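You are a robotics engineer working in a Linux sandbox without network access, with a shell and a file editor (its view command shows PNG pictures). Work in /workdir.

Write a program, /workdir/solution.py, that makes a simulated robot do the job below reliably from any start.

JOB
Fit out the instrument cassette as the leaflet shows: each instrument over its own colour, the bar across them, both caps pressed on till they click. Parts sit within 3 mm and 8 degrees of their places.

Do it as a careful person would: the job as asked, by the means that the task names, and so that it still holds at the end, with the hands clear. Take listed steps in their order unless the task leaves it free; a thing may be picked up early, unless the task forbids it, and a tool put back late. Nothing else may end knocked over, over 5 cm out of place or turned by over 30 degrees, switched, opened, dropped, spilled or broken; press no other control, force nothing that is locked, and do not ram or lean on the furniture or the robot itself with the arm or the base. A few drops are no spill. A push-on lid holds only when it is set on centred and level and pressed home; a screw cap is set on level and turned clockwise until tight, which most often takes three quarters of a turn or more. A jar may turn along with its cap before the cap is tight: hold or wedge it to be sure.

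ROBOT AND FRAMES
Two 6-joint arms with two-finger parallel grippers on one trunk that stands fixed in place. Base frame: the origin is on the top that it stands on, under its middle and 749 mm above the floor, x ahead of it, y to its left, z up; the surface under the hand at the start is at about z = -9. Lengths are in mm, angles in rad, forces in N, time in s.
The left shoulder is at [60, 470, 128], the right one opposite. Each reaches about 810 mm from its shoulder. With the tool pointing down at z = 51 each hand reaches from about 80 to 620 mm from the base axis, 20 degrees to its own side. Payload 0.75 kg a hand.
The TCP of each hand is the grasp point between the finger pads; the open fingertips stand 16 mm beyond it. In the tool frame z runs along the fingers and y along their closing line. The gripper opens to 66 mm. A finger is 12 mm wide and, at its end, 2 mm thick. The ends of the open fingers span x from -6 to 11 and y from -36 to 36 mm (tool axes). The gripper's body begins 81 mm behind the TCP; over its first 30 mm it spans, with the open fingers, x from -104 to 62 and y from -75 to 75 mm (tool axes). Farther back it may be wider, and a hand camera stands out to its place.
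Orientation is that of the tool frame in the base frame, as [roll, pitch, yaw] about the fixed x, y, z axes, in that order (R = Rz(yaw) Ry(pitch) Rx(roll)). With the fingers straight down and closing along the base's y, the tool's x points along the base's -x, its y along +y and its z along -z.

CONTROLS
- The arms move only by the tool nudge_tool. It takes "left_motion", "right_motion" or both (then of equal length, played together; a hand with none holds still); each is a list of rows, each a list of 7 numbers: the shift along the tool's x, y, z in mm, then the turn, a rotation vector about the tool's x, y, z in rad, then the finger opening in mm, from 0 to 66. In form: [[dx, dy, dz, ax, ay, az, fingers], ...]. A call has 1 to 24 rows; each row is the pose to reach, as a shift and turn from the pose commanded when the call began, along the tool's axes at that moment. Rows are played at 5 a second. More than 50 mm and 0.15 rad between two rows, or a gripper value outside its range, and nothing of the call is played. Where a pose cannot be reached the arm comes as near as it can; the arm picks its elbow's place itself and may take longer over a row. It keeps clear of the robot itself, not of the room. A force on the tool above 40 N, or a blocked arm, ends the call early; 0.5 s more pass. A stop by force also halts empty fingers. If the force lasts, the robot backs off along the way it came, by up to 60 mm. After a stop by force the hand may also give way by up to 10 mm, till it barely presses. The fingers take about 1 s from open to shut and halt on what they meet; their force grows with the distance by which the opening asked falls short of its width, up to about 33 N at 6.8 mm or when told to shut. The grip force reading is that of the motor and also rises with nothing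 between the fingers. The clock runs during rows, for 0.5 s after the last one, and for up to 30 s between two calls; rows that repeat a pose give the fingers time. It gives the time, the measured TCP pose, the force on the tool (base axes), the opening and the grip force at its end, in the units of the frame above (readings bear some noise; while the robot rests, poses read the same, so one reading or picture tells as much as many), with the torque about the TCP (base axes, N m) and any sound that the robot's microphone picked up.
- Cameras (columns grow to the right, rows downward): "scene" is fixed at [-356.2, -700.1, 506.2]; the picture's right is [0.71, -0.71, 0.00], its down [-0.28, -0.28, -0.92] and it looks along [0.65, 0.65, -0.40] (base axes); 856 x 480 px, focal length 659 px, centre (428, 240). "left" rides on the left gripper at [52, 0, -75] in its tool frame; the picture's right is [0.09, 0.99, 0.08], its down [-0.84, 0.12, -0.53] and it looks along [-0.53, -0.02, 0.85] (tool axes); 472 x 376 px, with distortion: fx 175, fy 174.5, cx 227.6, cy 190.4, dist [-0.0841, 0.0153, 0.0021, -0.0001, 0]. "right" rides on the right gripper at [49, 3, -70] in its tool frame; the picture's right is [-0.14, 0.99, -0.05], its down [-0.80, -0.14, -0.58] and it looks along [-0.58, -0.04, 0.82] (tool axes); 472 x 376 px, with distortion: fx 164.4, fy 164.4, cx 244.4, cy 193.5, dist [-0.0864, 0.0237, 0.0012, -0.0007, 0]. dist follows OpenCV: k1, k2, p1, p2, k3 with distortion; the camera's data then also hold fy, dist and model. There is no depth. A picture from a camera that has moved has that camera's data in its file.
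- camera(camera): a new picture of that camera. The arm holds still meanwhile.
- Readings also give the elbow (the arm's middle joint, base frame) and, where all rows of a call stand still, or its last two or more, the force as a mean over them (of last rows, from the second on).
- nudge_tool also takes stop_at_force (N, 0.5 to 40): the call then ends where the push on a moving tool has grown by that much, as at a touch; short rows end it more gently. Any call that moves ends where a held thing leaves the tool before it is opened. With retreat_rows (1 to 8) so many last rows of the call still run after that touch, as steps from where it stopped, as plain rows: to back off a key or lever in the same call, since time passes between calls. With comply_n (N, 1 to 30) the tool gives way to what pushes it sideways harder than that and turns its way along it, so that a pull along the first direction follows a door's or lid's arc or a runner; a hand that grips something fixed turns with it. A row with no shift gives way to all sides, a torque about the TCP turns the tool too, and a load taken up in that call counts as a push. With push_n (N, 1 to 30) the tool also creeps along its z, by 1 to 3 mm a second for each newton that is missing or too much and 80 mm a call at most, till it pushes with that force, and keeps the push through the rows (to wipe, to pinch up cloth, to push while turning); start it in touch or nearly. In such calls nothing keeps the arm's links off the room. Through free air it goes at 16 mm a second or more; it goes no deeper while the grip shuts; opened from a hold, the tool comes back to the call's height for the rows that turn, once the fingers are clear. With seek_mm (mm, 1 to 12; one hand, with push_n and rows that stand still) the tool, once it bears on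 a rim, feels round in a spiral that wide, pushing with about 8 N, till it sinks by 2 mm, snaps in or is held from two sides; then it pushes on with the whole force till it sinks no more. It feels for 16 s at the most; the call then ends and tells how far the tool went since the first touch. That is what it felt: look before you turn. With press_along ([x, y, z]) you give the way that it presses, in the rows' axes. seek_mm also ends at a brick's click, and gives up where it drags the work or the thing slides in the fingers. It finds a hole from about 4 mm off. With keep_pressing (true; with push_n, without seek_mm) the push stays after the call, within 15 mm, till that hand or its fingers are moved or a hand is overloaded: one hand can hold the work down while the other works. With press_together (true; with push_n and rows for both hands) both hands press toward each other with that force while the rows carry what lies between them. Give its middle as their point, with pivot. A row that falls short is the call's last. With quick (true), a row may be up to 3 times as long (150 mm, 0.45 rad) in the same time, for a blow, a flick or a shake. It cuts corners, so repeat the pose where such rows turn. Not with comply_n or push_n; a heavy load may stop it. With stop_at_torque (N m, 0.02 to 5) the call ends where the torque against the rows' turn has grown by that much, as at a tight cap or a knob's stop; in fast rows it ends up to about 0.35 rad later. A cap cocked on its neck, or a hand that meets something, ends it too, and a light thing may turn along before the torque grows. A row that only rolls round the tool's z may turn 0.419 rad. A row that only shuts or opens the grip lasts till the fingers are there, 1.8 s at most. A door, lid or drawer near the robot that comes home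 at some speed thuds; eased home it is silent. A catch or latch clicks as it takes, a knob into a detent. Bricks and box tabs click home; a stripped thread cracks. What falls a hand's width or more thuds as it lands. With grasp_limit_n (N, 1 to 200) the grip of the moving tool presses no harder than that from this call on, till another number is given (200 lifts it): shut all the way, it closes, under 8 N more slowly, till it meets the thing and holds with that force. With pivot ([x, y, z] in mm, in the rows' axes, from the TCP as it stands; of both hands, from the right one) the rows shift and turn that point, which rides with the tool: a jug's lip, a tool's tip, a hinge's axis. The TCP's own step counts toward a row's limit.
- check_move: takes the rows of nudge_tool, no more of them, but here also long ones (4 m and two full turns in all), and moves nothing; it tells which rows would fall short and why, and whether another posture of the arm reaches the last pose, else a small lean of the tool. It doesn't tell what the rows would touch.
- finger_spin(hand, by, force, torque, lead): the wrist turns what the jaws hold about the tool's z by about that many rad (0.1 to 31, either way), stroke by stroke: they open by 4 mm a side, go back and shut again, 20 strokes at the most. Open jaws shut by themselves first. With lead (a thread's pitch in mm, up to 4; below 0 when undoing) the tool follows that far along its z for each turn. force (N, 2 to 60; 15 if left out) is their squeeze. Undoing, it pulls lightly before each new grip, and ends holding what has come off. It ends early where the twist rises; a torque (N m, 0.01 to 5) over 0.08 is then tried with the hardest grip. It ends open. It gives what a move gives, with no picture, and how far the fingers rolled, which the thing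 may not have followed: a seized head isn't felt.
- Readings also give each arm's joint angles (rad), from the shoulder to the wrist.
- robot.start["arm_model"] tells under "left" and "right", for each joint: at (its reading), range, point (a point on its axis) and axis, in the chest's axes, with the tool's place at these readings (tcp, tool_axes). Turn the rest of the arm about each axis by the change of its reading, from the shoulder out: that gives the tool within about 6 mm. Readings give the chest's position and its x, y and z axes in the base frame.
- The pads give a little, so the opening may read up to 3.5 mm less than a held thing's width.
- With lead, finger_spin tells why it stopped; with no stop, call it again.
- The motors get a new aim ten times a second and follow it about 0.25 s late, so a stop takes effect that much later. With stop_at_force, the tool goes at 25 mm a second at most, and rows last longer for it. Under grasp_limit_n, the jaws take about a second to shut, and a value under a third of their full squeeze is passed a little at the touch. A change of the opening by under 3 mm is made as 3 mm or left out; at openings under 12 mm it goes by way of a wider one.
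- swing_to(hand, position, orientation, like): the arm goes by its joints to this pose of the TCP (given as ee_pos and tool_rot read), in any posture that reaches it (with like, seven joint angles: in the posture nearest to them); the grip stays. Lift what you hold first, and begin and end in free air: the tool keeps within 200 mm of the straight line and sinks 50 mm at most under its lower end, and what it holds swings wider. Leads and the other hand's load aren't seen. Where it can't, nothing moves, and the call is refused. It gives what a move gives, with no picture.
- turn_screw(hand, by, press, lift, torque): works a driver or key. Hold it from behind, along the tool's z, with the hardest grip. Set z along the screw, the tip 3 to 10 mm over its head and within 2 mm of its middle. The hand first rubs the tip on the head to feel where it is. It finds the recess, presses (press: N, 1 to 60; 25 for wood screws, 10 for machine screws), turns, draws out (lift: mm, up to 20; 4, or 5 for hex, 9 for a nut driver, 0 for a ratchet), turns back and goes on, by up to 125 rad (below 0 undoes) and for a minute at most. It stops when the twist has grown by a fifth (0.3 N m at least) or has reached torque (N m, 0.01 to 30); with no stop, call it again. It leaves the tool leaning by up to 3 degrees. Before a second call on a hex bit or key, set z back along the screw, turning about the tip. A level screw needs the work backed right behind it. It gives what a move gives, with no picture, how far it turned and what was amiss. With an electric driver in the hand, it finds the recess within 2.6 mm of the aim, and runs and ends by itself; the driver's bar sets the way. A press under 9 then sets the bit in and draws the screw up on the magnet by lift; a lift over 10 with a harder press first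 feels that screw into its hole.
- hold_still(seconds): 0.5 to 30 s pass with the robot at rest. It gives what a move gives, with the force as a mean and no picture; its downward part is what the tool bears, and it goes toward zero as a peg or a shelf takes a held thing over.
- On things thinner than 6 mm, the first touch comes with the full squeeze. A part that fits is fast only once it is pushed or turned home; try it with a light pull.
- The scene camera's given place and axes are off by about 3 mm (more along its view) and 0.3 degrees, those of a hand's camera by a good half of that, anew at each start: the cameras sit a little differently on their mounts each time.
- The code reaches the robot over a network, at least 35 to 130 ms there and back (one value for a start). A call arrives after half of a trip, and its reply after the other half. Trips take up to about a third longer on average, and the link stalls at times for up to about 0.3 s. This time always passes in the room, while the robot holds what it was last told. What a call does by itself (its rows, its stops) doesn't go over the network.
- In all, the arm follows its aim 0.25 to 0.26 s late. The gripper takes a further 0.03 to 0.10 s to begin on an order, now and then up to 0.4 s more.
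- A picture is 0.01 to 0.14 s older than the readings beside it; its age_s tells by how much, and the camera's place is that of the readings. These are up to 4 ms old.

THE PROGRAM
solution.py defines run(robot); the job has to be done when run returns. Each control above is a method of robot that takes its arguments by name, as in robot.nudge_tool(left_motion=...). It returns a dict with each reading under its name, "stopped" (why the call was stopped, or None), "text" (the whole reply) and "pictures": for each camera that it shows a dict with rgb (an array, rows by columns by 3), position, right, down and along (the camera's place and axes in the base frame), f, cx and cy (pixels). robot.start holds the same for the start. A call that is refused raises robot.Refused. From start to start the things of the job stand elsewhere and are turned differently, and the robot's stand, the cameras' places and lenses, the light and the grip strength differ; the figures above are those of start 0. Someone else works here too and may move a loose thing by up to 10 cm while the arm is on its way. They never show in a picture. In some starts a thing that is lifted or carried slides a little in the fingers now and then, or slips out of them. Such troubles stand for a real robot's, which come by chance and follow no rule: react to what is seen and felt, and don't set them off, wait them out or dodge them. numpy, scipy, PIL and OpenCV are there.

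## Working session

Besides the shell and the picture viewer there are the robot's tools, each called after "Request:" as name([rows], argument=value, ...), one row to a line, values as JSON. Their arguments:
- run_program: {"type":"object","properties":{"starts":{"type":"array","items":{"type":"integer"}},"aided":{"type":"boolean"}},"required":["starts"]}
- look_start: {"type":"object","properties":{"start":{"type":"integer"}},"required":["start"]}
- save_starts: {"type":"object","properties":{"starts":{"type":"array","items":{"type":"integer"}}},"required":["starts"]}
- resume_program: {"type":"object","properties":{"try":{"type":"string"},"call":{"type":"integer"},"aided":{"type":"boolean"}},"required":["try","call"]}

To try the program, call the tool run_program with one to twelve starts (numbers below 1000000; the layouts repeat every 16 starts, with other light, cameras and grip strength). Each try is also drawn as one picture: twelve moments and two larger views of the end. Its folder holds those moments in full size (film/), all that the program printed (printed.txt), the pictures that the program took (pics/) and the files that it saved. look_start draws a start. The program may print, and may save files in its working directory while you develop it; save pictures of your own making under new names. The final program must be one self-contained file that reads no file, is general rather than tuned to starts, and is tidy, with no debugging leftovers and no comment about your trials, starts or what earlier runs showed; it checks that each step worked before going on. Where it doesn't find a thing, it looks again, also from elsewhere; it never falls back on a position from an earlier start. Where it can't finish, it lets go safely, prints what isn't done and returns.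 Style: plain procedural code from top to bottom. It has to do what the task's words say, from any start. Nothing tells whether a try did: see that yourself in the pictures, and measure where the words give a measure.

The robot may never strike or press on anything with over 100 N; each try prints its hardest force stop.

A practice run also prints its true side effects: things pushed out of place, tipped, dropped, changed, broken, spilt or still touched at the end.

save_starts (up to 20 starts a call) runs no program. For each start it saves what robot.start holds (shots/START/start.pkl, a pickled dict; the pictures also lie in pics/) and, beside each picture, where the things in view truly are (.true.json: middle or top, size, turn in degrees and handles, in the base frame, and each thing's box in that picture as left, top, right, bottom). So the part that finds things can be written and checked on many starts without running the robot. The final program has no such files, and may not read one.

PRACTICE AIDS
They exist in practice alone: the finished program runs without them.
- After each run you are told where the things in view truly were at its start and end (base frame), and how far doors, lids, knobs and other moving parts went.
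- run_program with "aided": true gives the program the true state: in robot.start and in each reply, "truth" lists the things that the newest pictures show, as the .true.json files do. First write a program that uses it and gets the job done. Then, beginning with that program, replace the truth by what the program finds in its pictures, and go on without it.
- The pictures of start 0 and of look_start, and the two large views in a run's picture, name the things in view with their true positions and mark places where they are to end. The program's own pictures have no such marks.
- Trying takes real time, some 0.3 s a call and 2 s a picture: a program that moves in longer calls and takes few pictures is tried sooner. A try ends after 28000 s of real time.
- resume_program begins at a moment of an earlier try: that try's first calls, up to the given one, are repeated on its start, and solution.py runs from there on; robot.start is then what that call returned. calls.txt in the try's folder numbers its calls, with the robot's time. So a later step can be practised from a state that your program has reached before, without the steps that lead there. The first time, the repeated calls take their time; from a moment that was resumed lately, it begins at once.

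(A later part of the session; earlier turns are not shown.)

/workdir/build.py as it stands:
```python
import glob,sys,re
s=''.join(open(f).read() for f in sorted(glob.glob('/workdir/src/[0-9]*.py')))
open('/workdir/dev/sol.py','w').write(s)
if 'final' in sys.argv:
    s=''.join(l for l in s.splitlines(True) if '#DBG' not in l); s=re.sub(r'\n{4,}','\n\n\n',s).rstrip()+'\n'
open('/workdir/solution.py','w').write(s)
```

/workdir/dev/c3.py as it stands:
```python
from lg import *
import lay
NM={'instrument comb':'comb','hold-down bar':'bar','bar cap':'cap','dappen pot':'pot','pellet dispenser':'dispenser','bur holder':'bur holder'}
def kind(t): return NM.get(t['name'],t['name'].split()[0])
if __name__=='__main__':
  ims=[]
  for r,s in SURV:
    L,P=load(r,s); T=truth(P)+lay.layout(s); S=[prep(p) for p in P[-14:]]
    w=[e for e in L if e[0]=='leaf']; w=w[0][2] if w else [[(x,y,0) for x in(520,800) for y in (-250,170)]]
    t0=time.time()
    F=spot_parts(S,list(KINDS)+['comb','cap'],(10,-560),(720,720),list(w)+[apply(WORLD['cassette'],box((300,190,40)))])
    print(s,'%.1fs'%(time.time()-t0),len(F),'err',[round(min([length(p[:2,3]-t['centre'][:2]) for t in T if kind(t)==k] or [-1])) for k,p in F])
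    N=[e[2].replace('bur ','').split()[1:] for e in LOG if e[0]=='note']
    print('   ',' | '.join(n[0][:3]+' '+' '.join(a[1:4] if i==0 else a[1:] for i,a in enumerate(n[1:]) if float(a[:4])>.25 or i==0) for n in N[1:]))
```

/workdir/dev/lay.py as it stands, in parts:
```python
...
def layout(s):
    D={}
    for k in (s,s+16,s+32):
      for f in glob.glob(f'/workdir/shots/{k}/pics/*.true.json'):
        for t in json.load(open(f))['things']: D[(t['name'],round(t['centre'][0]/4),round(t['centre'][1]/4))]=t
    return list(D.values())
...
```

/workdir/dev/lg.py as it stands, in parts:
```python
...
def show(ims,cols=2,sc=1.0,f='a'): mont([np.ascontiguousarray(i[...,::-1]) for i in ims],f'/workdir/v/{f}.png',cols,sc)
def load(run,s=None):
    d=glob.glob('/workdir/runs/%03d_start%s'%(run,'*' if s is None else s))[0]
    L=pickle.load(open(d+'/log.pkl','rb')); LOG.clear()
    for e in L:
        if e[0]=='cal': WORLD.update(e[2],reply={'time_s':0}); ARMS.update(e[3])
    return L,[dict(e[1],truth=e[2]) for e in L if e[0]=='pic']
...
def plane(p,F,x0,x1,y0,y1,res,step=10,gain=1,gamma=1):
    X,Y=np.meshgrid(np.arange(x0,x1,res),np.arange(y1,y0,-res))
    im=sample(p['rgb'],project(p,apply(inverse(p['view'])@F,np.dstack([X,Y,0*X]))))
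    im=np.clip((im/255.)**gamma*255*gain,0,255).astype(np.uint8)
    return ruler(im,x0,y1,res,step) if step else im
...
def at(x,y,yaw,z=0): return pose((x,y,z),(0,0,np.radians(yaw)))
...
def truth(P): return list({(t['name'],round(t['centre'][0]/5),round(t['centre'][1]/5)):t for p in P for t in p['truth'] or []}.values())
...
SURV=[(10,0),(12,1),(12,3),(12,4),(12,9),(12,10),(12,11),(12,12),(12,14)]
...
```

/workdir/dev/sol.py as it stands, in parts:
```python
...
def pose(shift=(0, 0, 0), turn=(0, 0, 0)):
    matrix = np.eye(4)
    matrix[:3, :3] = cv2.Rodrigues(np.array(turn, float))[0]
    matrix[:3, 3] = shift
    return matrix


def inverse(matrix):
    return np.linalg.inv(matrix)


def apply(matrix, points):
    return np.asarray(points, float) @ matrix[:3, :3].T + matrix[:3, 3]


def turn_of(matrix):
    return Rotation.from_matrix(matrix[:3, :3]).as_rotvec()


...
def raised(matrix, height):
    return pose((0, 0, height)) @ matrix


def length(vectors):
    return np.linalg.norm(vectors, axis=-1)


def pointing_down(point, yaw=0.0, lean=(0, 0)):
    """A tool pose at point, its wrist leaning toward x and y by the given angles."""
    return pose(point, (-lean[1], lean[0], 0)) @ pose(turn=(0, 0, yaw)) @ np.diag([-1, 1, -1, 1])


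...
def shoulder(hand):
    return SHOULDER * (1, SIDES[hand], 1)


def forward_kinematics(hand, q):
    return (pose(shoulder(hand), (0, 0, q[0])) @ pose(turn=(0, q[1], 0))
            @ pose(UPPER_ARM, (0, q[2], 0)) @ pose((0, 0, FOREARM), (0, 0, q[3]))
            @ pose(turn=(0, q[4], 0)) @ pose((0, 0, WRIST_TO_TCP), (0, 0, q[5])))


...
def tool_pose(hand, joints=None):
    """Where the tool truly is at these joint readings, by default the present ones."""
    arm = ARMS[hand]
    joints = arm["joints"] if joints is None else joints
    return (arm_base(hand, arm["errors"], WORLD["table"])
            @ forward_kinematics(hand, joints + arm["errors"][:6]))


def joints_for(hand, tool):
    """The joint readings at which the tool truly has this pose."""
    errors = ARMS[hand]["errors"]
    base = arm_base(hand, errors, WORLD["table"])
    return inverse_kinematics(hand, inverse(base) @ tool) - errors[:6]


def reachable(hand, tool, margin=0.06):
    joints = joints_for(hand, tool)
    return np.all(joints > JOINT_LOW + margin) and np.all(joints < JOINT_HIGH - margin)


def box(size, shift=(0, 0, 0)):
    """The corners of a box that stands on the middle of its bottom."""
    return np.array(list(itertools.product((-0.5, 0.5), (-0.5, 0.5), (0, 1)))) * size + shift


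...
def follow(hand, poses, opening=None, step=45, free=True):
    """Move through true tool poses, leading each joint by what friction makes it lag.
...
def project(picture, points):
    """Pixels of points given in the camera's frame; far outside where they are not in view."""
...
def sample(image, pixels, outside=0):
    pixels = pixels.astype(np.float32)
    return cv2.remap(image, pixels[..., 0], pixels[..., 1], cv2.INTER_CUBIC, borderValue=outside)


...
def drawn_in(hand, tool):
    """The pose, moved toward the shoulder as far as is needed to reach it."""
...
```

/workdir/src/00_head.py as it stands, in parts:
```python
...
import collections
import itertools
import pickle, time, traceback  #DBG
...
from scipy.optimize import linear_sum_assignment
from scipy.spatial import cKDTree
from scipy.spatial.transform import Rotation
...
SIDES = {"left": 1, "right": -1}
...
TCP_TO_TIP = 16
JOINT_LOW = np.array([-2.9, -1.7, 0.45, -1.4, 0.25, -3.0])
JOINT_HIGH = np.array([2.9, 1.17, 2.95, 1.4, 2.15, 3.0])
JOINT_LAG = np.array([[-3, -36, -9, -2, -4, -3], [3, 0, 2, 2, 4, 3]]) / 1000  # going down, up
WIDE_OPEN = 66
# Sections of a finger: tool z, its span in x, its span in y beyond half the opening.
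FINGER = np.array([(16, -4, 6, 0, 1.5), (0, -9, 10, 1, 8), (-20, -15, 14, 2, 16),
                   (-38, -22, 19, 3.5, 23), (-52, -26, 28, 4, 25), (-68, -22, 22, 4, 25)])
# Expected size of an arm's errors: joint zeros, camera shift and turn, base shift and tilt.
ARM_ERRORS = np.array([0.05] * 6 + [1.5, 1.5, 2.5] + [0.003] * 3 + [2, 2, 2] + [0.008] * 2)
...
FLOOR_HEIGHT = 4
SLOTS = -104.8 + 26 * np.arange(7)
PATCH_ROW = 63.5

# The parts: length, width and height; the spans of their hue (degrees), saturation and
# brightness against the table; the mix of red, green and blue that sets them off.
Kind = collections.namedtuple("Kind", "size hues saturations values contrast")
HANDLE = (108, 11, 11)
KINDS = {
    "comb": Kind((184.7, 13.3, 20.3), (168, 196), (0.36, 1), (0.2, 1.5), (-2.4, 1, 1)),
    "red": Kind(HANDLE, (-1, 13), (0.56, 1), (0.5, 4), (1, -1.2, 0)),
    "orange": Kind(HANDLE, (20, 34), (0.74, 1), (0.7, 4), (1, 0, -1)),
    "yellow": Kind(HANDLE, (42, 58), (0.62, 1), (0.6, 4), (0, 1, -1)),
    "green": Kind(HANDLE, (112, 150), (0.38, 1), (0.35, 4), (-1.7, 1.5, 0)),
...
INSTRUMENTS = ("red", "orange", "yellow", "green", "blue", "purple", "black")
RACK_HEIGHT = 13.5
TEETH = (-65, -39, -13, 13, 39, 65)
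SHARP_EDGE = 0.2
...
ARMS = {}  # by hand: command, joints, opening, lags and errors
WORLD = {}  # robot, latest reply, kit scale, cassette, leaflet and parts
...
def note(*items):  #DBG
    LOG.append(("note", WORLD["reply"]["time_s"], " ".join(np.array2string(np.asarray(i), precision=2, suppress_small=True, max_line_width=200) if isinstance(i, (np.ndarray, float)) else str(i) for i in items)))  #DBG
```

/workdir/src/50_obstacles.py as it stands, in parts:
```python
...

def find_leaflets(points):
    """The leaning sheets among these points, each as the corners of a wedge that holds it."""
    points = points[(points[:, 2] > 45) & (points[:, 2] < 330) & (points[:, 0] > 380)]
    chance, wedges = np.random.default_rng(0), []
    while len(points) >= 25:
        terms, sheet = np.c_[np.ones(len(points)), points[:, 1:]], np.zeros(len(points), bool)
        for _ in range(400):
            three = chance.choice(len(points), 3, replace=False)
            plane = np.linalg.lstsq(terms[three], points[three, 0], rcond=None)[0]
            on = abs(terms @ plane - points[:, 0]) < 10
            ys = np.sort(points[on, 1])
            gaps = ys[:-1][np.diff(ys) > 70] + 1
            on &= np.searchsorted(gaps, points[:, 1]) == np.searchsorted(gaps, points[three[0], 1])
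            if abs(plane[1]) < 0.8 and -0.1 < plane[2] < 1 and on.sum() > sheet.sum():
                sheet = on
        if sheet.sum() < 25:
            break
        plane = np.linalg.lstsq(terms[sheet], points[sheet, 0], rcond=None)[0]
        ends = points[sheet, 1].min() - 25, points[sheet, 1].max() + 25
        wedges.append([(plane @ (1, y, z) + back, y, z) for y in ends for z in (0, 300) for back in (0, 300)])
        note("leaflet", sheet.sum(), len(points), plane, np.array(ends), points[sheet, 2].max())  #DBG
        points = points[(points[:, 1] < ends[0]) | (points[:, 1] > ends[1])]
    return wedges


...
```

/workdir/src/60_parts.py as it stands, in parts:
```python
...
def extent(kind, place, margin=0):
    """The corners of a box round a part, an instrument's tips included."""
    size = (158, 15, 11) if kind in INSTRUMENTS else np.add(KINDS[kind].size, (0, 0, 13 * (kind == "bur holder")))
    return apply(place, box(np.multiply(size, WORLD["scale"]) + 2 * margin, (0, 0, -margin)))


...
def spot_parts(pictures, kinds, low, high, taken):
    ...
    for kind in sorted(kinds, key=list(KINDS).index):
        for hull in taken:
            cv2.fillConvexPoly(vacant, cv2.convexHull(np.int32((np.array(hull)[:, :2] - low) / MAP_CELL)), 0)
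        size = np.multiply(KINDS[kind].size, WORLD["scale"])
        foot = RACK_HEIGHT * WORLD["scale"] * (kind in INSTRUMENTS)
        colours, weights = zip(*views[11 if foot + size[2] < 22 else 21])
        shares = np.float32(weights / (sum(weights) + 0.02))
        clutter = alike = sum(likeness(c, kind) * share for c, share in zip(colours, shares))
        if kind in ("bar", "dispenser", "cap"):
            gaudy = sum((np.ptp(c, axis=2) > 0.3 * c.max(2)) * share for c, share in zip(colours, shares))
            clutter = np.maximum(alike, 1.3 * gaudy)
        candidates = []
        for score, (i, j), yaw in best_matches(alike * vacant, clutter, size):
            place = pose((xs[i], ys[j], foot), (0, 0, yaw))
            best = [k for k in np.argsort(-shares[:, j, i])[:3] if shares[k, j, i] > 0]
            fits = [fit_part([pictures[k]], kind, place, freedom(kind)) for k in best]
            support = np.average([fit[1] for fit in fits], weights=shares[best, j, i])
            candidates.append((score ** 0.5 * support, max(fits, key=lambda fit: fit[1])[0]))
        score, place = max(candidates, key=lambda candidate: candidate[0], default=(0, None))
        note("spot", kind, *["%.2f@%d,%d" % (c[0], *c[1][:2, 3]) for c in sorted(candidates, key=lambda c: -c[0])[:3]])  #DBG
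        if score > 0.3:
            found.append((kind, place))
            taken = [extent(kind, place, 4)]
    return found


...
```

View /workdir/v/a.png

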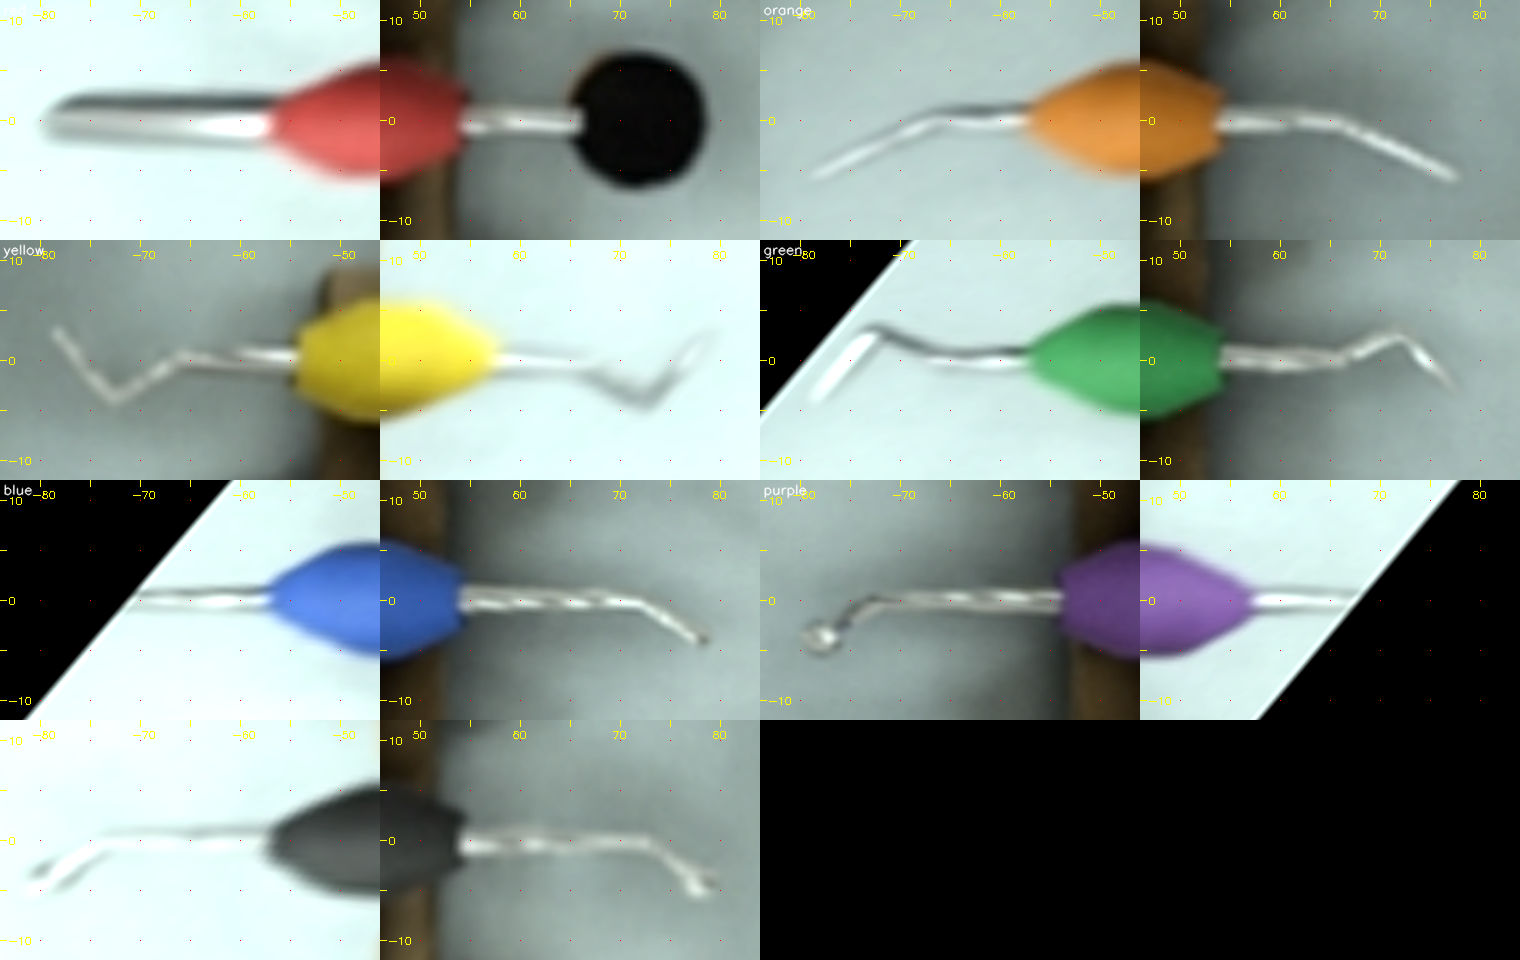

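```bash
cd /workdir/dev; cat > c8.py <<'E'
from lg import *
L,P=load(11); print(len(P),[ (p['id'],p['tool'][:3,3].round().tolist()) for p in P[18:]])
show([p['rgb'][::-1,::-1] for p in P[18:]],6,.5)
E
rm -f ../v/a.png; python3 c8.py; cat b4.py | head -20
```

```text
29 [(18, [360.0, 186.0, 191.0]), (19, [358.0, 154.0, 189.0]), (20, [359.0, -235.0, 188.0]), (21, [360.0, -263.0, 189.0]), (22, [254.0, -35.0, 292.0]), (23, [254.0, -35.0, 292.0]), (24, [254.0, -35.0, 292.0]), (25, [252.0, 101.0, 216.0]), (26, [252.0, 101.0, 216.0]), (27, [502.0, -163.0, 103.0]), (28, [498.0, -135.0, 86.0])]
import pickle,time,numpy as np,sol
from sol import *
np.set_printoptions(precision=2,suppress=True,linewidth=170)
out=pickle.load(open('cal3.pkl','rb')); rng=np.random.default_rng(0)
TR={0:(374,22,-8.7,-91),1:(310,95,-10,-84),2:(308,115,-7.1,-84)}
for rough in (True,False):
  for s,(R,C,G) in out.items():
    WORLD.update(scale=1.,cassette=pose((340,50,0),(0,0,-np.pi/2))); E=[];bad=[];t=time.time()
    for k,p in enumerate(R[::3]):
        T=pose((0,.25,0))@p['T']
        p['view']=stated_pose(p) if rough else WORLD['cassette']@pose((*rng.normal(0,15,2),0),(0,0,rng.normal(0,.05)))@T
        v=locate_cassette(p,rough)
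        if v is None: bad.append((k,None,int(T[2,3]))); continue
        e=np.r_[v[:3,3]-T[:3,3],turn_of(v@inverse(T))*1000]
        if abs(e).max()>4: bad.append((k,e[:3],int(T[2,3]),p['votes']))
        else: E.append(np.r_[e,p['votes'][1],p['fit'][0]])
    E=np.array(E); print(rough,s,len(E),E[:,:6].std(0),'votes max',E[:,6].max(),'gap min',(E[:,7]-E[:,6]).min(),'n',E[:,8].min(),bad,'%.2fs'%((time.time()-t)/(k+1)))
```

View /workdir/v/a.png

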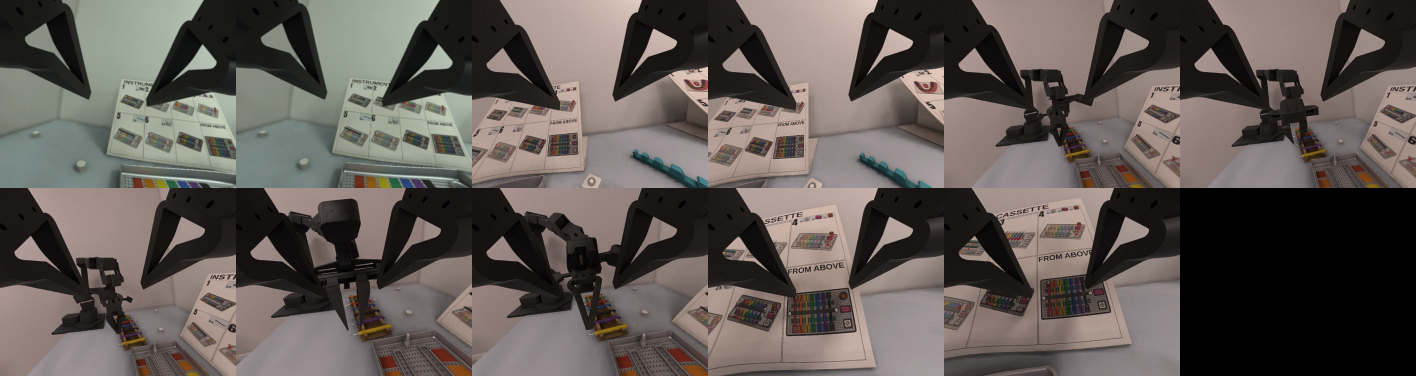

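```bash
cd /workdir/dev; cat > c8.py <<'E'
from lg import *
L,P=load(11)
ims=[cv2.resize(np.clip(p['rgb'][::-1,::-1][y:y+100,x:x+120]*1.8,0,255).astype(np.uint8),None,fx=6.5,fy=6.5,interpolation=cv2.INTER_CUBIC) for p,x,y in ((P[27],152,200),(P[28],190,172))]
show(ims,2)
E
rm -f ../v/a.png; python3 c8.py
```

```text
(no output)
```

View /workdir/v/a.png

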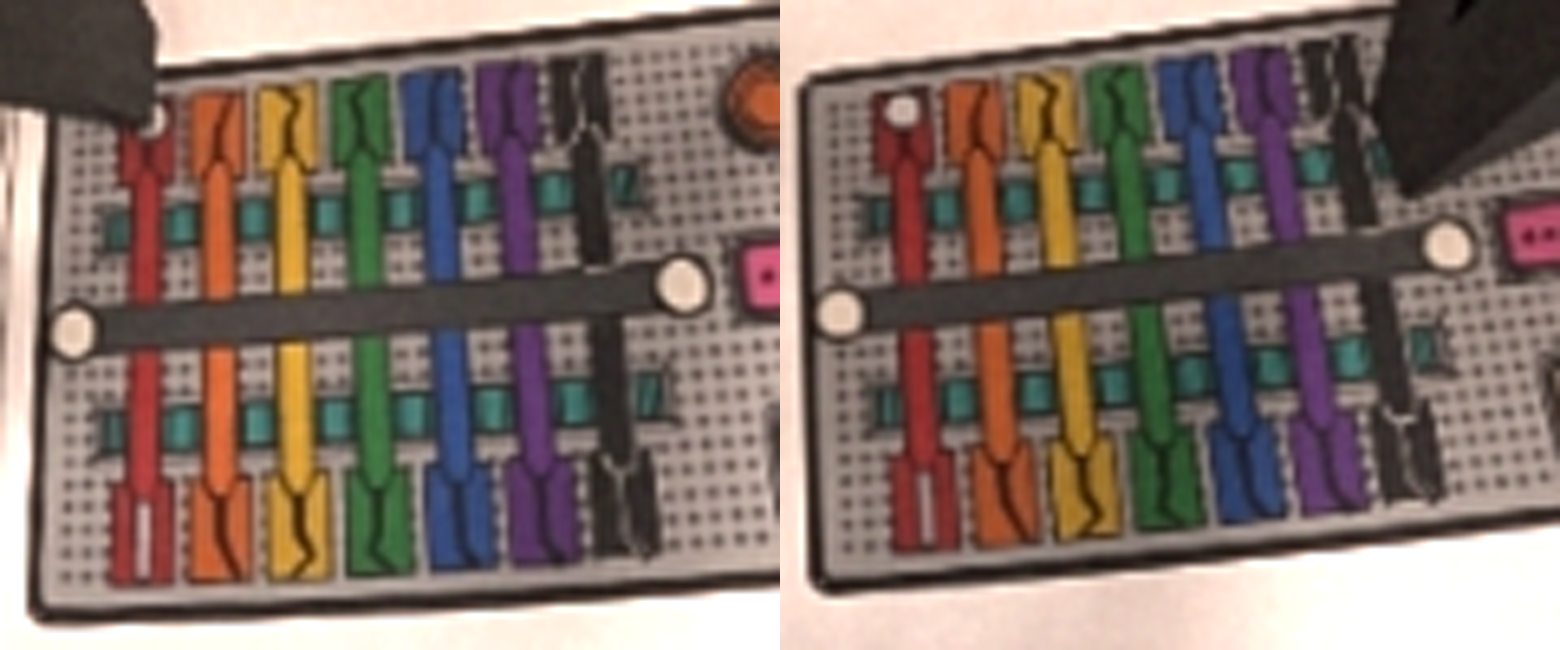

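```bash
cd /workdir/dev; cat > c9.py <<'E'
from lg import *
L,P=load(12,1); S=P[-14:]
ims=[plane(S[i],pose(),-40,240,320,640,.6,50,1.5,.6) for i in (0,1)]+[plane(S[9],pose(),-100,180,-160,160,.6,50,1.3,.7)]
show(ims,3)
E
rm -f ../v/a.png; python3 c9.py
```

```text
(no output)
```

View /workdir/v/a.png

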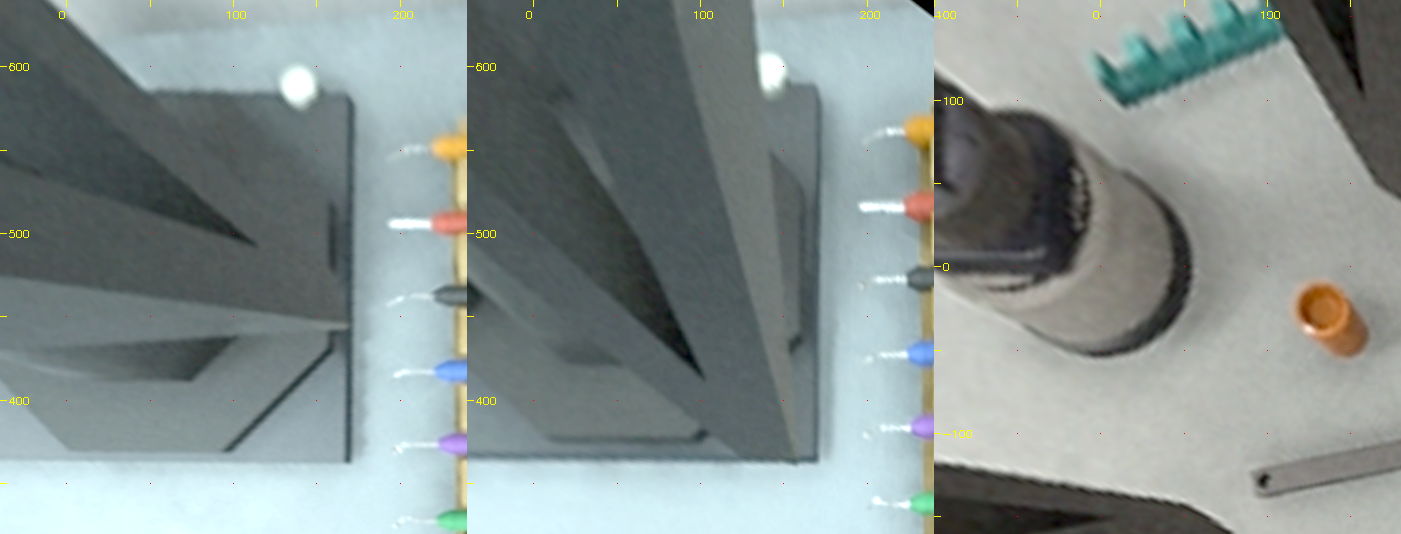

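```bash
cd /workdir && python3 - <<'E'
s=open('src/00_head.py').read()
s=s.replace("from scipy.spatial import cKDTree","from scipy.spatial import ConvexHull, cKDTree")
s=s.replace('''# Expected size of an arm's''','''# The hand's rail, camera, bracket and wrist, as spans along the tool's x, y and z.
HAND_BODY = [((-30, 30), (-75, 75), (-105, -70)), ((30, 66), (-24, 24), (-110, -68)),
             ((-115, -30), (-24, 24), (-135, -88)), ((-42, 42), (-42, 42), (-240, -110))]
# Expected size of an arm's''')
s=s.replace('''PATCH_ROW = 63.5
''','''PATCH_ROW = 63.5
COMB_ROW = 32.9
POSTS = (-130.8, 77.2)
POCKETS = {"dispenser": (114.6, -55.8, 0), "bur holder": (114.6, 0, 0), "pot": (114.6, 55.9, 0)}
INSTRUMENT_SEAT, BAR_SEAT, CAP_SEAT, POST_TOP = 9.5, 21, 32.4, 42.5
''')
s=s.replace('''RACK_HEIGHT = 13.5
''','''# The bends of the instruments' tips, the same at both ends. The red one has its mirror at +x.
BENT_TIP = (72, 78 - 4j)
TIPS = {"orange": (66, 78 - 5.5j), "yellow": (66, 72.5 - 4j, 78 + 3j), "green": (66, 72 + 2.7j, 77.5 - 2.7j)}
RACK_HEIGHT = 13.5
''')
open('src/00_head.py','w').write(s)

s=open('src/50_obstacles.py').read()
s+='''def fixtures():
    """The leaflets, the robot's pole and the bases of its arms, each as corners of a hull."""
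    ring = np.exp(2j * np.pi * (np.arange(8) + 0.5) / 8)
    columns = [(0, 62, 150), (0, 35, 700)]
    columns += [(complex(*shoulder(hand)[:2]), *size) for hand in SIDES for size in ((106, 20), (72, 190))]
    return WORLD["leaflets"] + [[(c.real, c.imag, z) for c in centre + radius * ring for z in (0, top)]
                                for centre, radius, top in columns]


def cassette_box(size, shift=(0, 0, -FLOOR_HEIGHT)):
    return apply(WORLD["cassette"], box(size, shift) * WORLD["scale"])


def note_obstacles(but=None):
    """Note the faces of all that the hand must miss, and how much extra room each one needs."""
    hulls = [extent(part["kind"], part["place"]) for part in WORLD["parts"] if part is not but]
    hulls += [cassette_box((12, 12, POST_TOP), (x, 0, 0)) for x in POSTS]
    hulls += [cassette_box((5, 179, 23), (141.5 * side, 0, 0)) for side in (-1, 1)]
    hulls += [cassette_box((288, 5, 23), (0, 87 * side, 0)) for side in (-1, 1)]
    WORLD["obstacles"] = [(ConvexHull(hull), room) for group, room in ((hulls, 0), (fixtures(), 7)) for hull in group]


@functools.lru_cache(maxsize=None)
def hand_points(opening):
    """Points on the fingers and on the body of the hand, in its tool frame."""
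    fingers = []
    for z in (*range(16, -30, -5), -38, -52, -68):
        x0, x1, y0, y1 = (np.interp(-z, -FINGER[:, 0], column) for column in FINGER.T[1:])
        fingers += [(x, side * (opening / 2 + y), z)
                    for side in (-1, 1) for x in (x0, 0, x1) for y in (y0, y1)]
    body = [point for spans in HAND_BODY
            for point in itertools.product(*(np.linspace(a, b, 2 + (b - a) // 45) for a, b in spans))]
    return np.array(fingers), np.array(body)


def clearance(hand, tool, opening, load=()):
    """The room, up to 15 mm, that is left round the hand and the points of a load in it."""
    fingers, body = (apply(tool, points) for points in hand_points(round(opening)))
    waist, lift = joints_for(hand, tool)[:2]
    elbow = apply(pose(shoulder(hand), (0, 0, waist)) @ pose(turn=(0, lift, 0)), [(-22, -30, 320), (-22, 30, 320)])
    points = np.vstack([fingers, body, apply(tool, np.reshape(load, (-1, 3)))])
    room = min(15, body[:, 2].min() - 20)

    # The walls ahead and to the left stand some way beyond all that lay on the table.
    away = np.vstack([points, elbow])[:, None, :2] - WORLD["indoors"]
    room = min(room, (56 - away - 0.14 * abs(away[..., ::-1])).max(1).min())
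    low, high = points.min(0) - 25, points.max(0) + 25
    for hull, extra in WORLD["obstacles"]:
        if np.all(hull.min_bound < high) and np.all(hull.max_bound > low):
            room = min(room, (points @ hull.equations[:, :3].T + hull.equations[:, 3]).max(1).min() - extra)
    return room


def travel(hand, goal, opening=None, load=()):
    """Go from a pose clear of the table to another, by the plainest way that is free."""
    start, width = tool_pose(hand), WORLD["reply"][hand + "_gripper_width"]
    routes = [[]] + [[drawn_in(hand, raised(end, max(z - end[2, 3], 0))) for end in (start, goal)] for z in (105, 150)]
    halfway = tool_pose(hand, (ARMS[hand]["joints"] + joints_for(hand, goal)) / 2)
    for route, x in itertools.product(routes[:3], (340, 260)):
        via = pose((x - halfway[0, 3], min(0, 380 - halfway[1, 3]), max(0, 120 - halfway[2, 3]))) @ halfway
        routes.append(route[:1] + [drawn_in(hand, via)] + route[1:])
    rooms = []
    for route in routes:
        knots = [joints_for(hand, tool) for tool in (start, *route, goal)]
        steps = [q for a, b in zip(knots, knots[1:]) for q in np.linspace(a, b, 2 + int(length((a - b) * (9, 9, 9, 4, 4, 3))))]
        room = [clearance(hand, tool_pose(hand, q), max(width, opening or 0), load) for q in steps]
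        rooms.append(min(room) if all(reachable(hand, tool, 0.02) for tool in route) else -np.inf)
        if rooms[-1] > min(8, room[0] - 2, room[-1] - 2):
            break
    if len(rooms) > 1 or rooms[0] < 8: note("travel", np.array(rooms))  #DBG
    follow(hand, routes[np.argmax(rooms)] + [goal], opening)


'''
open('src/50_obstacles.py','w').write(s)
s=open('src/00_head.py').read().replace('import itertools','import functools\nimport itertools'); open('src/00_head.py','w').write(s)

s=open('src/60_parts.py').read()
s=s.replace('''            candidates.append((score ** 0.5 * support, max(''','''            if kind == "black" and neighbours:
                support *= 1 - 0.3 * (length(np.array(neighbours) - place[:3, 3]).min() > 150)
            candidates.append((score ** 0.5 * support, max(''').replace('''        candidates = []
''','''        candidates, neighbours = [], [place[:3, 3] for other, place in found if other in INSTRUMENTS]
''')
s=s.replace('''        if score > 0.3:
            found.append((kind, place))''','''        if score > 0.45:
            found.append((kind, right_way_round(pictures, kind, place) if kind in INSTRUMENTS else place))''')
s+='''def right_way_round(pictures, kind, place):
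    """An instrument's pose, turned end for end if its steel tips show that it lies that way."""
    if kind == "red":
        tips = 72 + 6 * np.exp(1j * np.r_[0.7:2.4:10j, -0.7:-2.4:10j])
    else:
        bends = TIPS.get(kind, BENT_TIP)
        tips = np.concatenate([np.linspace(a, b, 8) for a, b in zip(bends, bends[1:])])
        tips = np.r_[tips, -tips.conj()]
    plane = np.dstack(np.meshgrid(np.arange(-90, 90, 0.5), np.arange(-16, 16, 0.5), 5.5)) * WORLD["scale"]
    spots = 2 * (np.outer((1, -1), tips) + 90 + 16j)
    votes = np.zeros(2)
    for picture in pictures:
        pixels = project(picture, apply(inverse(picture["view"]) @ place, plane))
        light = np.log(np.maximum(sample(picture["colour"], pixels).mean(2), 0) + 0.2)
        lines = abs(light - cv2.GaussianBlur(light, (0, 0), 3))
        seen = cv2.erode(sample(picture["free"], pixels), np.ones((15, 15))) > 0.9
        votes += sample((np.minimum(lines, 0.15) - 0.015) * seen, np.dstack([spots.real, spots.imag])).mean(1)
    note("way", kind, 100 * votes)  #DBG
    return place @ pose(turn=(0, 0, np.pi * votes.argmax()))


'''
open('src/60_parts.py','w').write(s)
E
cat > src/65_plan.py <<'E'
# ---------------------------------------------------------------- planning

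def grips_of(kind):
    """Ways to hold a part: cost, fingertips' place on it, yaw of the hand, width held."""
    size, ways = np.multiply(KINDS[kind].size, WORLD["scale"]), (0, np.pi)
    if kind in INSTRUMENTS:
        return [(abs(x) / 30, (x, 0, 1), yaw, size[1]) for x in (0, -16, 16) for yaw in ways]
    if kind == "comb":
        return [(abs(x * np.cos(yaw) + 30) / 70, (x * WORLD["scale"], 0, 9), yaw, size[1]) for x in TEETH for yaw in ways]
    if kind == "bar":
        return [(abs(x - 48) / 25, (-x * np.cos(yaw), 0, 3), yaw, size[1]) for x in (48, 65, 85, 0, -50) for yaw in ways]
    if kind == "bur holder":
        return [(1.5 * (i % 2), (0, 0, 14), i * np.pi / 2, size[1 - i % 2]) for i in range(4)]
    count, height = {"dispenser": (4, 15), "pot": (12, 16), "cap": (12, 4)}[kind]
    return [(0, (0, 0, height), 2 * np.pi * i / count, size[1]) for i in range(count)]


def turned_copies(kind, place):
    """The poses in which a part looks the same as in this one."""
    count = 1 if kind in INSTRUMENTS else {"dispenser": 4, "pot": 12, "cap": 12}.get(kind, 2)
    return [place @ pose(turn=(0, 0, 2 * np.pi * i / count)) for i in range(count)]


def overlook(hand, part, tool):
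    """A pose like this one of the tool, from which its camera takes in the whole part."""
    centred = pose(part["place"][:3, 3] + (0, 0, 10) - tool[:3, 3]) @ tool
    return drawn_in(hand, centred @ pose((-10, 0, -90 - 0.3 * KINDS[part["kind"]].size[0])))


def strain(hand, tool, opening):
    """The cost of being near joint limits or obstacles at a pose and above it; inf if too near."""
    joints = np.array([joints_for(hand, raised(tool, height)) for height in (0, 60)])
    margin = np.minimum(joints - JOINT_LOW, JOINT_HIGH - joints).min()
    if margin < 0.07:
        return np.inf
    room = min(clearance(hand, raised(tool, height), opening) for height in (0, 30))
    if room < -4:
        return np.inf
    return 6 * max(0, 0.35 - margin) + 0.15 * max(0, 8 - room) + 2 * max(0, 1.5 - room)


def robot_agrees(hand, poses, opening):
    """Whether the robot, which keeps clear of its own body, would go through these poses."""
    origin = inverse(forward_kinematics(hand, ARMS[hand]["command"]))
    knots = [ARMS[hand]["command"]] + [joints_for(hand, tool) for tool in poses]
    path = [*np.linspace(knots[0], knots[1], 6)[1:], *knots[2:]]
    moves = [origin @ forward_kinematics(hand, q) for q in path]
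    reply = WORLD["robot"].check_move(**{hand + "_motion": [np.r_[m[:3, 3], turn_of(m), opening].tolist() for m in moves]})
    if reply.get(hand + " hand would fall short"): note("refused", reply["text"][:300])  #DBG
    return not reply.get(hand + " hand would fall short")


def pick_options(part, hands):
    """All ways to come at a part, the plainest first.

    A part that is not a rod tips to follow fingers that lean sideways, and so sits askew in them.
    """
    options, rod = [], part["kind"] in INSTRUMENTS
    for (cost, spot, yaw, width), pitch, lean in itertools.product(grips_of(part["kind"]), PITCHES, LEANS):
        tips = pointing_down(np.add(spot, (0, 0, 5 * abs(pitch))), yaw)
        back = pose(turn=(0, pitch, 0)) @ pose((0, 0, -TCP_TO_TIP))
        pivot = 4.5 if rod else 0
        leaning = raised(tips, 0.4 * width * abs(lean) * (not rod)) @ pose((0, 0, -pivot), (lean, 0, 0)) @ pose((0, 0, pivot)) @ back
        cost += 5 * pitch ** 2 + 1.5 * max(0, -pitch) + 5 * abs(lean)
        options += [{"hand": hand, "cost": cost, "pick": part["place"] @ leaning, "width": width,
                     "grip": leaning if rod else tips @ back, "askew": lean != 0 and not rod} for hand in hands]
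    return sorted(options, key=lambda option: option["cost"])


def plan_move(part, places, hands=tuple(SIDES), askew=False, ask=True):
    """The best way for one hand to take a part to one of these poses, or None."""
    best, targets = {"cost": np.inf}, [copy for place in places for copy in turned_copies(part["kind"], place)]
    for option in pick_options(part, hands):
        hand, width = option["hand"], option["width"]
        if option["cost"] > best["cost"] - 0.3:
            break
        if option["askew"] and not askew:
            continue
        cost = option["cost"] + strain(hand, option["pick"], width + PICK_GAP)
        if cost > best["cost"] - 0.05 or cost == np.inf:
            continue
        costs = [cost + strain(hand, target @ option["grip"], width + RELEASE_GAP) for target in targets]
        if min(costs) < best["cost"] - 0.05 and (
                not ask or robot_agrees(hand, [raised(option["pick"], 60), option["pick"]], width + PICK_GAP)):
            best = dict(option, cost=min(costs), target=targets[np.argmin(costs)])
    return best if "hand" in best else None


E
sed -i 's/^WIDE_OPEN = 66/WIDE_OPEN, PICK_GAP, RELEASE_GAP = 66, 16, 8\nPITCHES = (0, 0.17, -0.17, 0.33, -0.33, 0.47, -0.47, 0.6, -0.6, -0.75)  # about the closing line\nLEANS = (0, 0.15, -0.15, 0.3, -0.3, 0.45, -0.45)  # along the closing line/' src/00_head.py; python3 build.py
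cat > dev/d1.py <<'E'
from lg import *
import lay
from c3 import kind
CAS={1:(310,95,-84),2:(308,115,-84),11:(381,73,-92),15:(350,80,-90)}
def seats(k):
    if k=='comb': return [((SLOTS[3],s*COMB_ROW,0),0) for s in (1,-1)]
    if k in INSTRUMENTS: return [((SLOTS[INSTRUMENTS.index(k)],0,INSTRUMENT_SEAT),np.pi/2)]
    if k=='bar': return [((SLOTS[3],0,BAR_SEAT),0)]
    if k=='cap': return [((x,0,CAP_SEAT),0) for x in POSTS]
    return [(POCKETS[k],0)]
def setup(s):
    r=dict((b,a) for a,b in SURV).get(s); T=lay.layout(s); w=[]
    if r:
        L,P=load(r,s); T=list({(t['name'],round(t['centre'][0]/9),round(t['centre'][1]/9)):t for t in T+truth(P)}.values()); w=[e for e in L if e[0]=='leaf']; w=w[0][2] if w else []
    else:
        load(12,4); c=[t for t in T if 'cassette' in t['name']]; WORLD['cassette']=at(*c[0]['centre'][:2],c[0]['yaw'],4) if c else at(*CAS[s],4)
    WORLD['leaflets']=list(w); WORLD['parts']=[dict(kind=kind(t),place=at(*t['centre'][:2],t['yaw']+90*(kind(t) in INSTRUMENTS),RACK_HEIGHT*(kind(t) in INSTRUMENTS))) for t in T if kind(t) in KINDS]
    WORLD['indoors']=np.array([p['place'][:2,3] for p in WORLD['parts']]+[(60,520),(570,0)])
ORDER=['comb',*INSTRUMENTS,'dispenser','bur holder','pot','bar','cap']
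if __name__=='__main__':
  for s in range(16):
    setup(s); o=[]; t0=time.time(); used={}
    for p in sorted(WORLD['parts'],key=lambda p:ORDER.index(p['kind'])):
        k=p['kind']; note_obstacles(p); G=[WORLD['cassette']@pose(np.multiply(a,WORLD['scale']),(0,0,y)) for a,y in seats(k)]
        G=[g for g in G if k not in used or length(g[:3,3]-used[k][:3,3])>5]
        b=plan_move(p,G,ask=False)
        if b: o.append('%s %s%.1f'%(k[:3],b['hand'][0],b['cost'])); p['place']=used[k]=b['target']
        else: o.append(k[:3].upper()+' --'); p['place']=used[k]=G[0]
    print(s,'%.0fs'%(time.time()-t0),' '.join(o))
E
cd dev; python3 d1.py
```

```text
0 1s com r0.2 com l0.6 red l1.8 ora l0.7 yel l0.7 gre l0.7 blu l0.7 pur l0.8 bla l2.0 dis r0.4 bur r0.0 pot r0.5 bar r1.1 cap l2.1 cap l0.9
1 1s com l0.1 com r0.6 red l1.5 ora l0.6 yel l0.6 gre l0.6 blu l0.6 pur l0.6 bla l1.5 dis r0.3 bur r0.0 pot r0.5 bar r1.8 cap l0.8 cap l6.1
2 1s com l0.1 com r0.9 red l1.6 ora l2.6 yel l0.7 gre l0.7 blu l0.7 pur l0.7 bla l1.6 dis r0.3 bur r0.0 pot r0.6 bar r1.9 cap l0.9
3 2s com r0.8 com r1.3 red l1.6 ora l2.4 yel l0.6 gre l0.6 blu l0.6 pur l0.6 bla l2.3 dis r0.3 bur r0.0 pot r0.5 bar r1.6 cap l1.3 cap l0.5
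4 2s com l1.2 com r0.6 red l1.6 ora l0.7 yel l0.7 gre l0.7 blu l3.4 pur l0.7 bla l2.8 dis r0.3 bur r17.4 pot r0.5 bar r1.5 cap l5.4 cap l0.3
5 2s com r1.1 com l0.4 red l2.4 ora l6.0 yel l0.7 gre l0.9 blu l1.1 pur l0.7 bla l2.0 dis r0.3 bur r0.0 pot r1.6 bar r2.2 cap l0.3 cap l0.9
6 2s com r0.6 com r1.4 red l1.6 ora l0.7 yel l0.7 gre l0.7 blu l2.8 pur l0.7 bla l1.7 dis r0.3 bur r0.0 pot r0.5 bar r1.8 cap l0.5 cap l0.5
7 2s com r1.6 com r3.8 red l1.6 ora l0.7 yel l0.7 gre l0.7 blu l0.7 pur l0.7 bla l2.0 dis l0.3 bur r0.1 pot r1.0 bar r2.6 cap l0.9 cap l0.5
8 2s com l0.1 com r0.8 red l5.3 ora l0.7 yel l0.7 gre l0.7 blu l0.7 pur l0.7 bla l1.6 dis r0.3 bur r0.0 pot r0.5 bar r1.1 cap l0.3 cap l0.9Traceback (most recent call last):
  File "/workdir/dev/d1.py", line 26, in <module>
    b=plan_move(p,G,ask=False)
  File "/workdir/dev/sol.py", line 966, in plan_move
    if min(costs) < best["cost"] - 0.05 and (
       ~~~^^^^^^^
ValueError: min() iterable argument is empty
```

```bash
cd /workdir/dev; wc -l ../src/*; python3 - <<'E'
s=open('d1.py').read()
s=s.replace("    WORLD['leaflets']=list(w);","    T=[t for i,t in enumerate(T) if not any(u['name']==t['name'] and length(np.subtract(u['centre'][:2],t['centre'][:2]))<25 for u in T[:i])]\n    WORLD['leaflets']=list(w);").replace("for s in range(16):","for s in map(int,sys.argv[1:]):")
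s=s.replace("' '.join(o))","' '.join(o),[np.array(w)[[0,4],:2].round().tolist() for w in WORLD['leaflets']])")
open('d1.py','w').write(s)
E
python3 d1.py 4 9 10 11 12 13 14 15
```

```text
   92 ../src/00_head.py
  105 ../src/10_geometry.py
   89 ../src/20_motion.py
   79 ../src/30_camera.py
  180 ../src/40_cassette.py
  128 ../src/50_obstacles.py
   97 ../src/55_outline.py
  113 ../src/60_parts.py
   88 ../src/65_plan.py
   15 ../src/80_start.py
   22 ../src/90_run.py
 1008 total
4 2s com l1.2 com r0.6 red l1.6 ora l0.7 yel l0.7 gre l0.7 blu l3.4 pur l0.7 bla l2.8 dis r0.3 bur r17.4 pot r0.5 bar r1.5 cap l5.4 cap l0.3 [[[520.0, -177.0], [507.0, 295.0]], [[521.0, -816.0], [530.0, -499.0]]]
9 2s com l0.1 com r0.1 red l1.8 ora l1.6 yel l0.8 gre l0.8 blu l0.9 pur l1.5 bla l2.0 dis r9.1 bur r0.0 pot r0.5 bar r1.1 cap r4.9 cap l0.8 [[[493.0, -278.0], [557.0, 237.0]], [[452.0, -757.0], [469.0, -562.0]]]
10 1s com l0.1 com r0.2 red l1.6 ora l0.7 yel l0.7 gre l1.7 blu l0.7 pur l0.7 bla l2.4 dis r0.4 bur r0.6 pot r0.9 bar r1.1 cap l2.2 cap l0.3 [[[455.0, -244.0], [476.0, 216.0]], [[497.0, -754.0], [458.0, -536.0]]]
11 2s com r0.9 com r2.8 red l1.6 ora l2.4 yel l0.6 gre l0.6 blu l0.6 pur l0.6 bla l1.6 dis r0.3 BUR -- pot r0.9 bar r1.8 cap l11.0 cap l4.8 [[[480.0, -172.0], [501.0, 253.0]], [[500.0, -852.0], [510.0, -508.0]]]
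12 2s com r0.6 com r0.9 red l1.8 ora l2.5 yel l0.8 gre l0.8 blu l0.8 pur l0.8 bla l1.7 dis r0.8 bur r0.0 pot r0.5 bar r1.1 cap l0.3 cap l2.2 [[[461.0, -136.0], [486.0, 313.0]], [[442.0, -742.0], [445.0, -481.0]]]
13 2s com r0.5 com r0.9 red l1.6 ora l4.0 yel l0.7 gre l0.7 blu l1.1 pur l2.8 bla l2.1 dis r0.3 bur r0.5 pot r1.0 bar r1.1 cap l0.3 cap l1.4 []
14 1s com l0.1 com r2.1 red l1.8 ora l2.7 yel l0.7 gre l0.7 blu l0.7 pur l0.7 bla l1.7 dis r1.0 bur r0.2 pot r1.1 bar r2.9 cap l0.6 cap l2.3 [[[526.0, -143.0], [544.0, 337.0]], [[510.0, -767.0], [516.0, -443.0]]]
15 2s com l0.9 com r1.0 red l1.6 ora l0.7 yel l0.7 gre l0.7 blu l0.7 pur l0.7 bla l11.1 dis r1.0 bur r0.9 pot r0.6 bar r1.8 cap l0.3 cap l0.5 []
```

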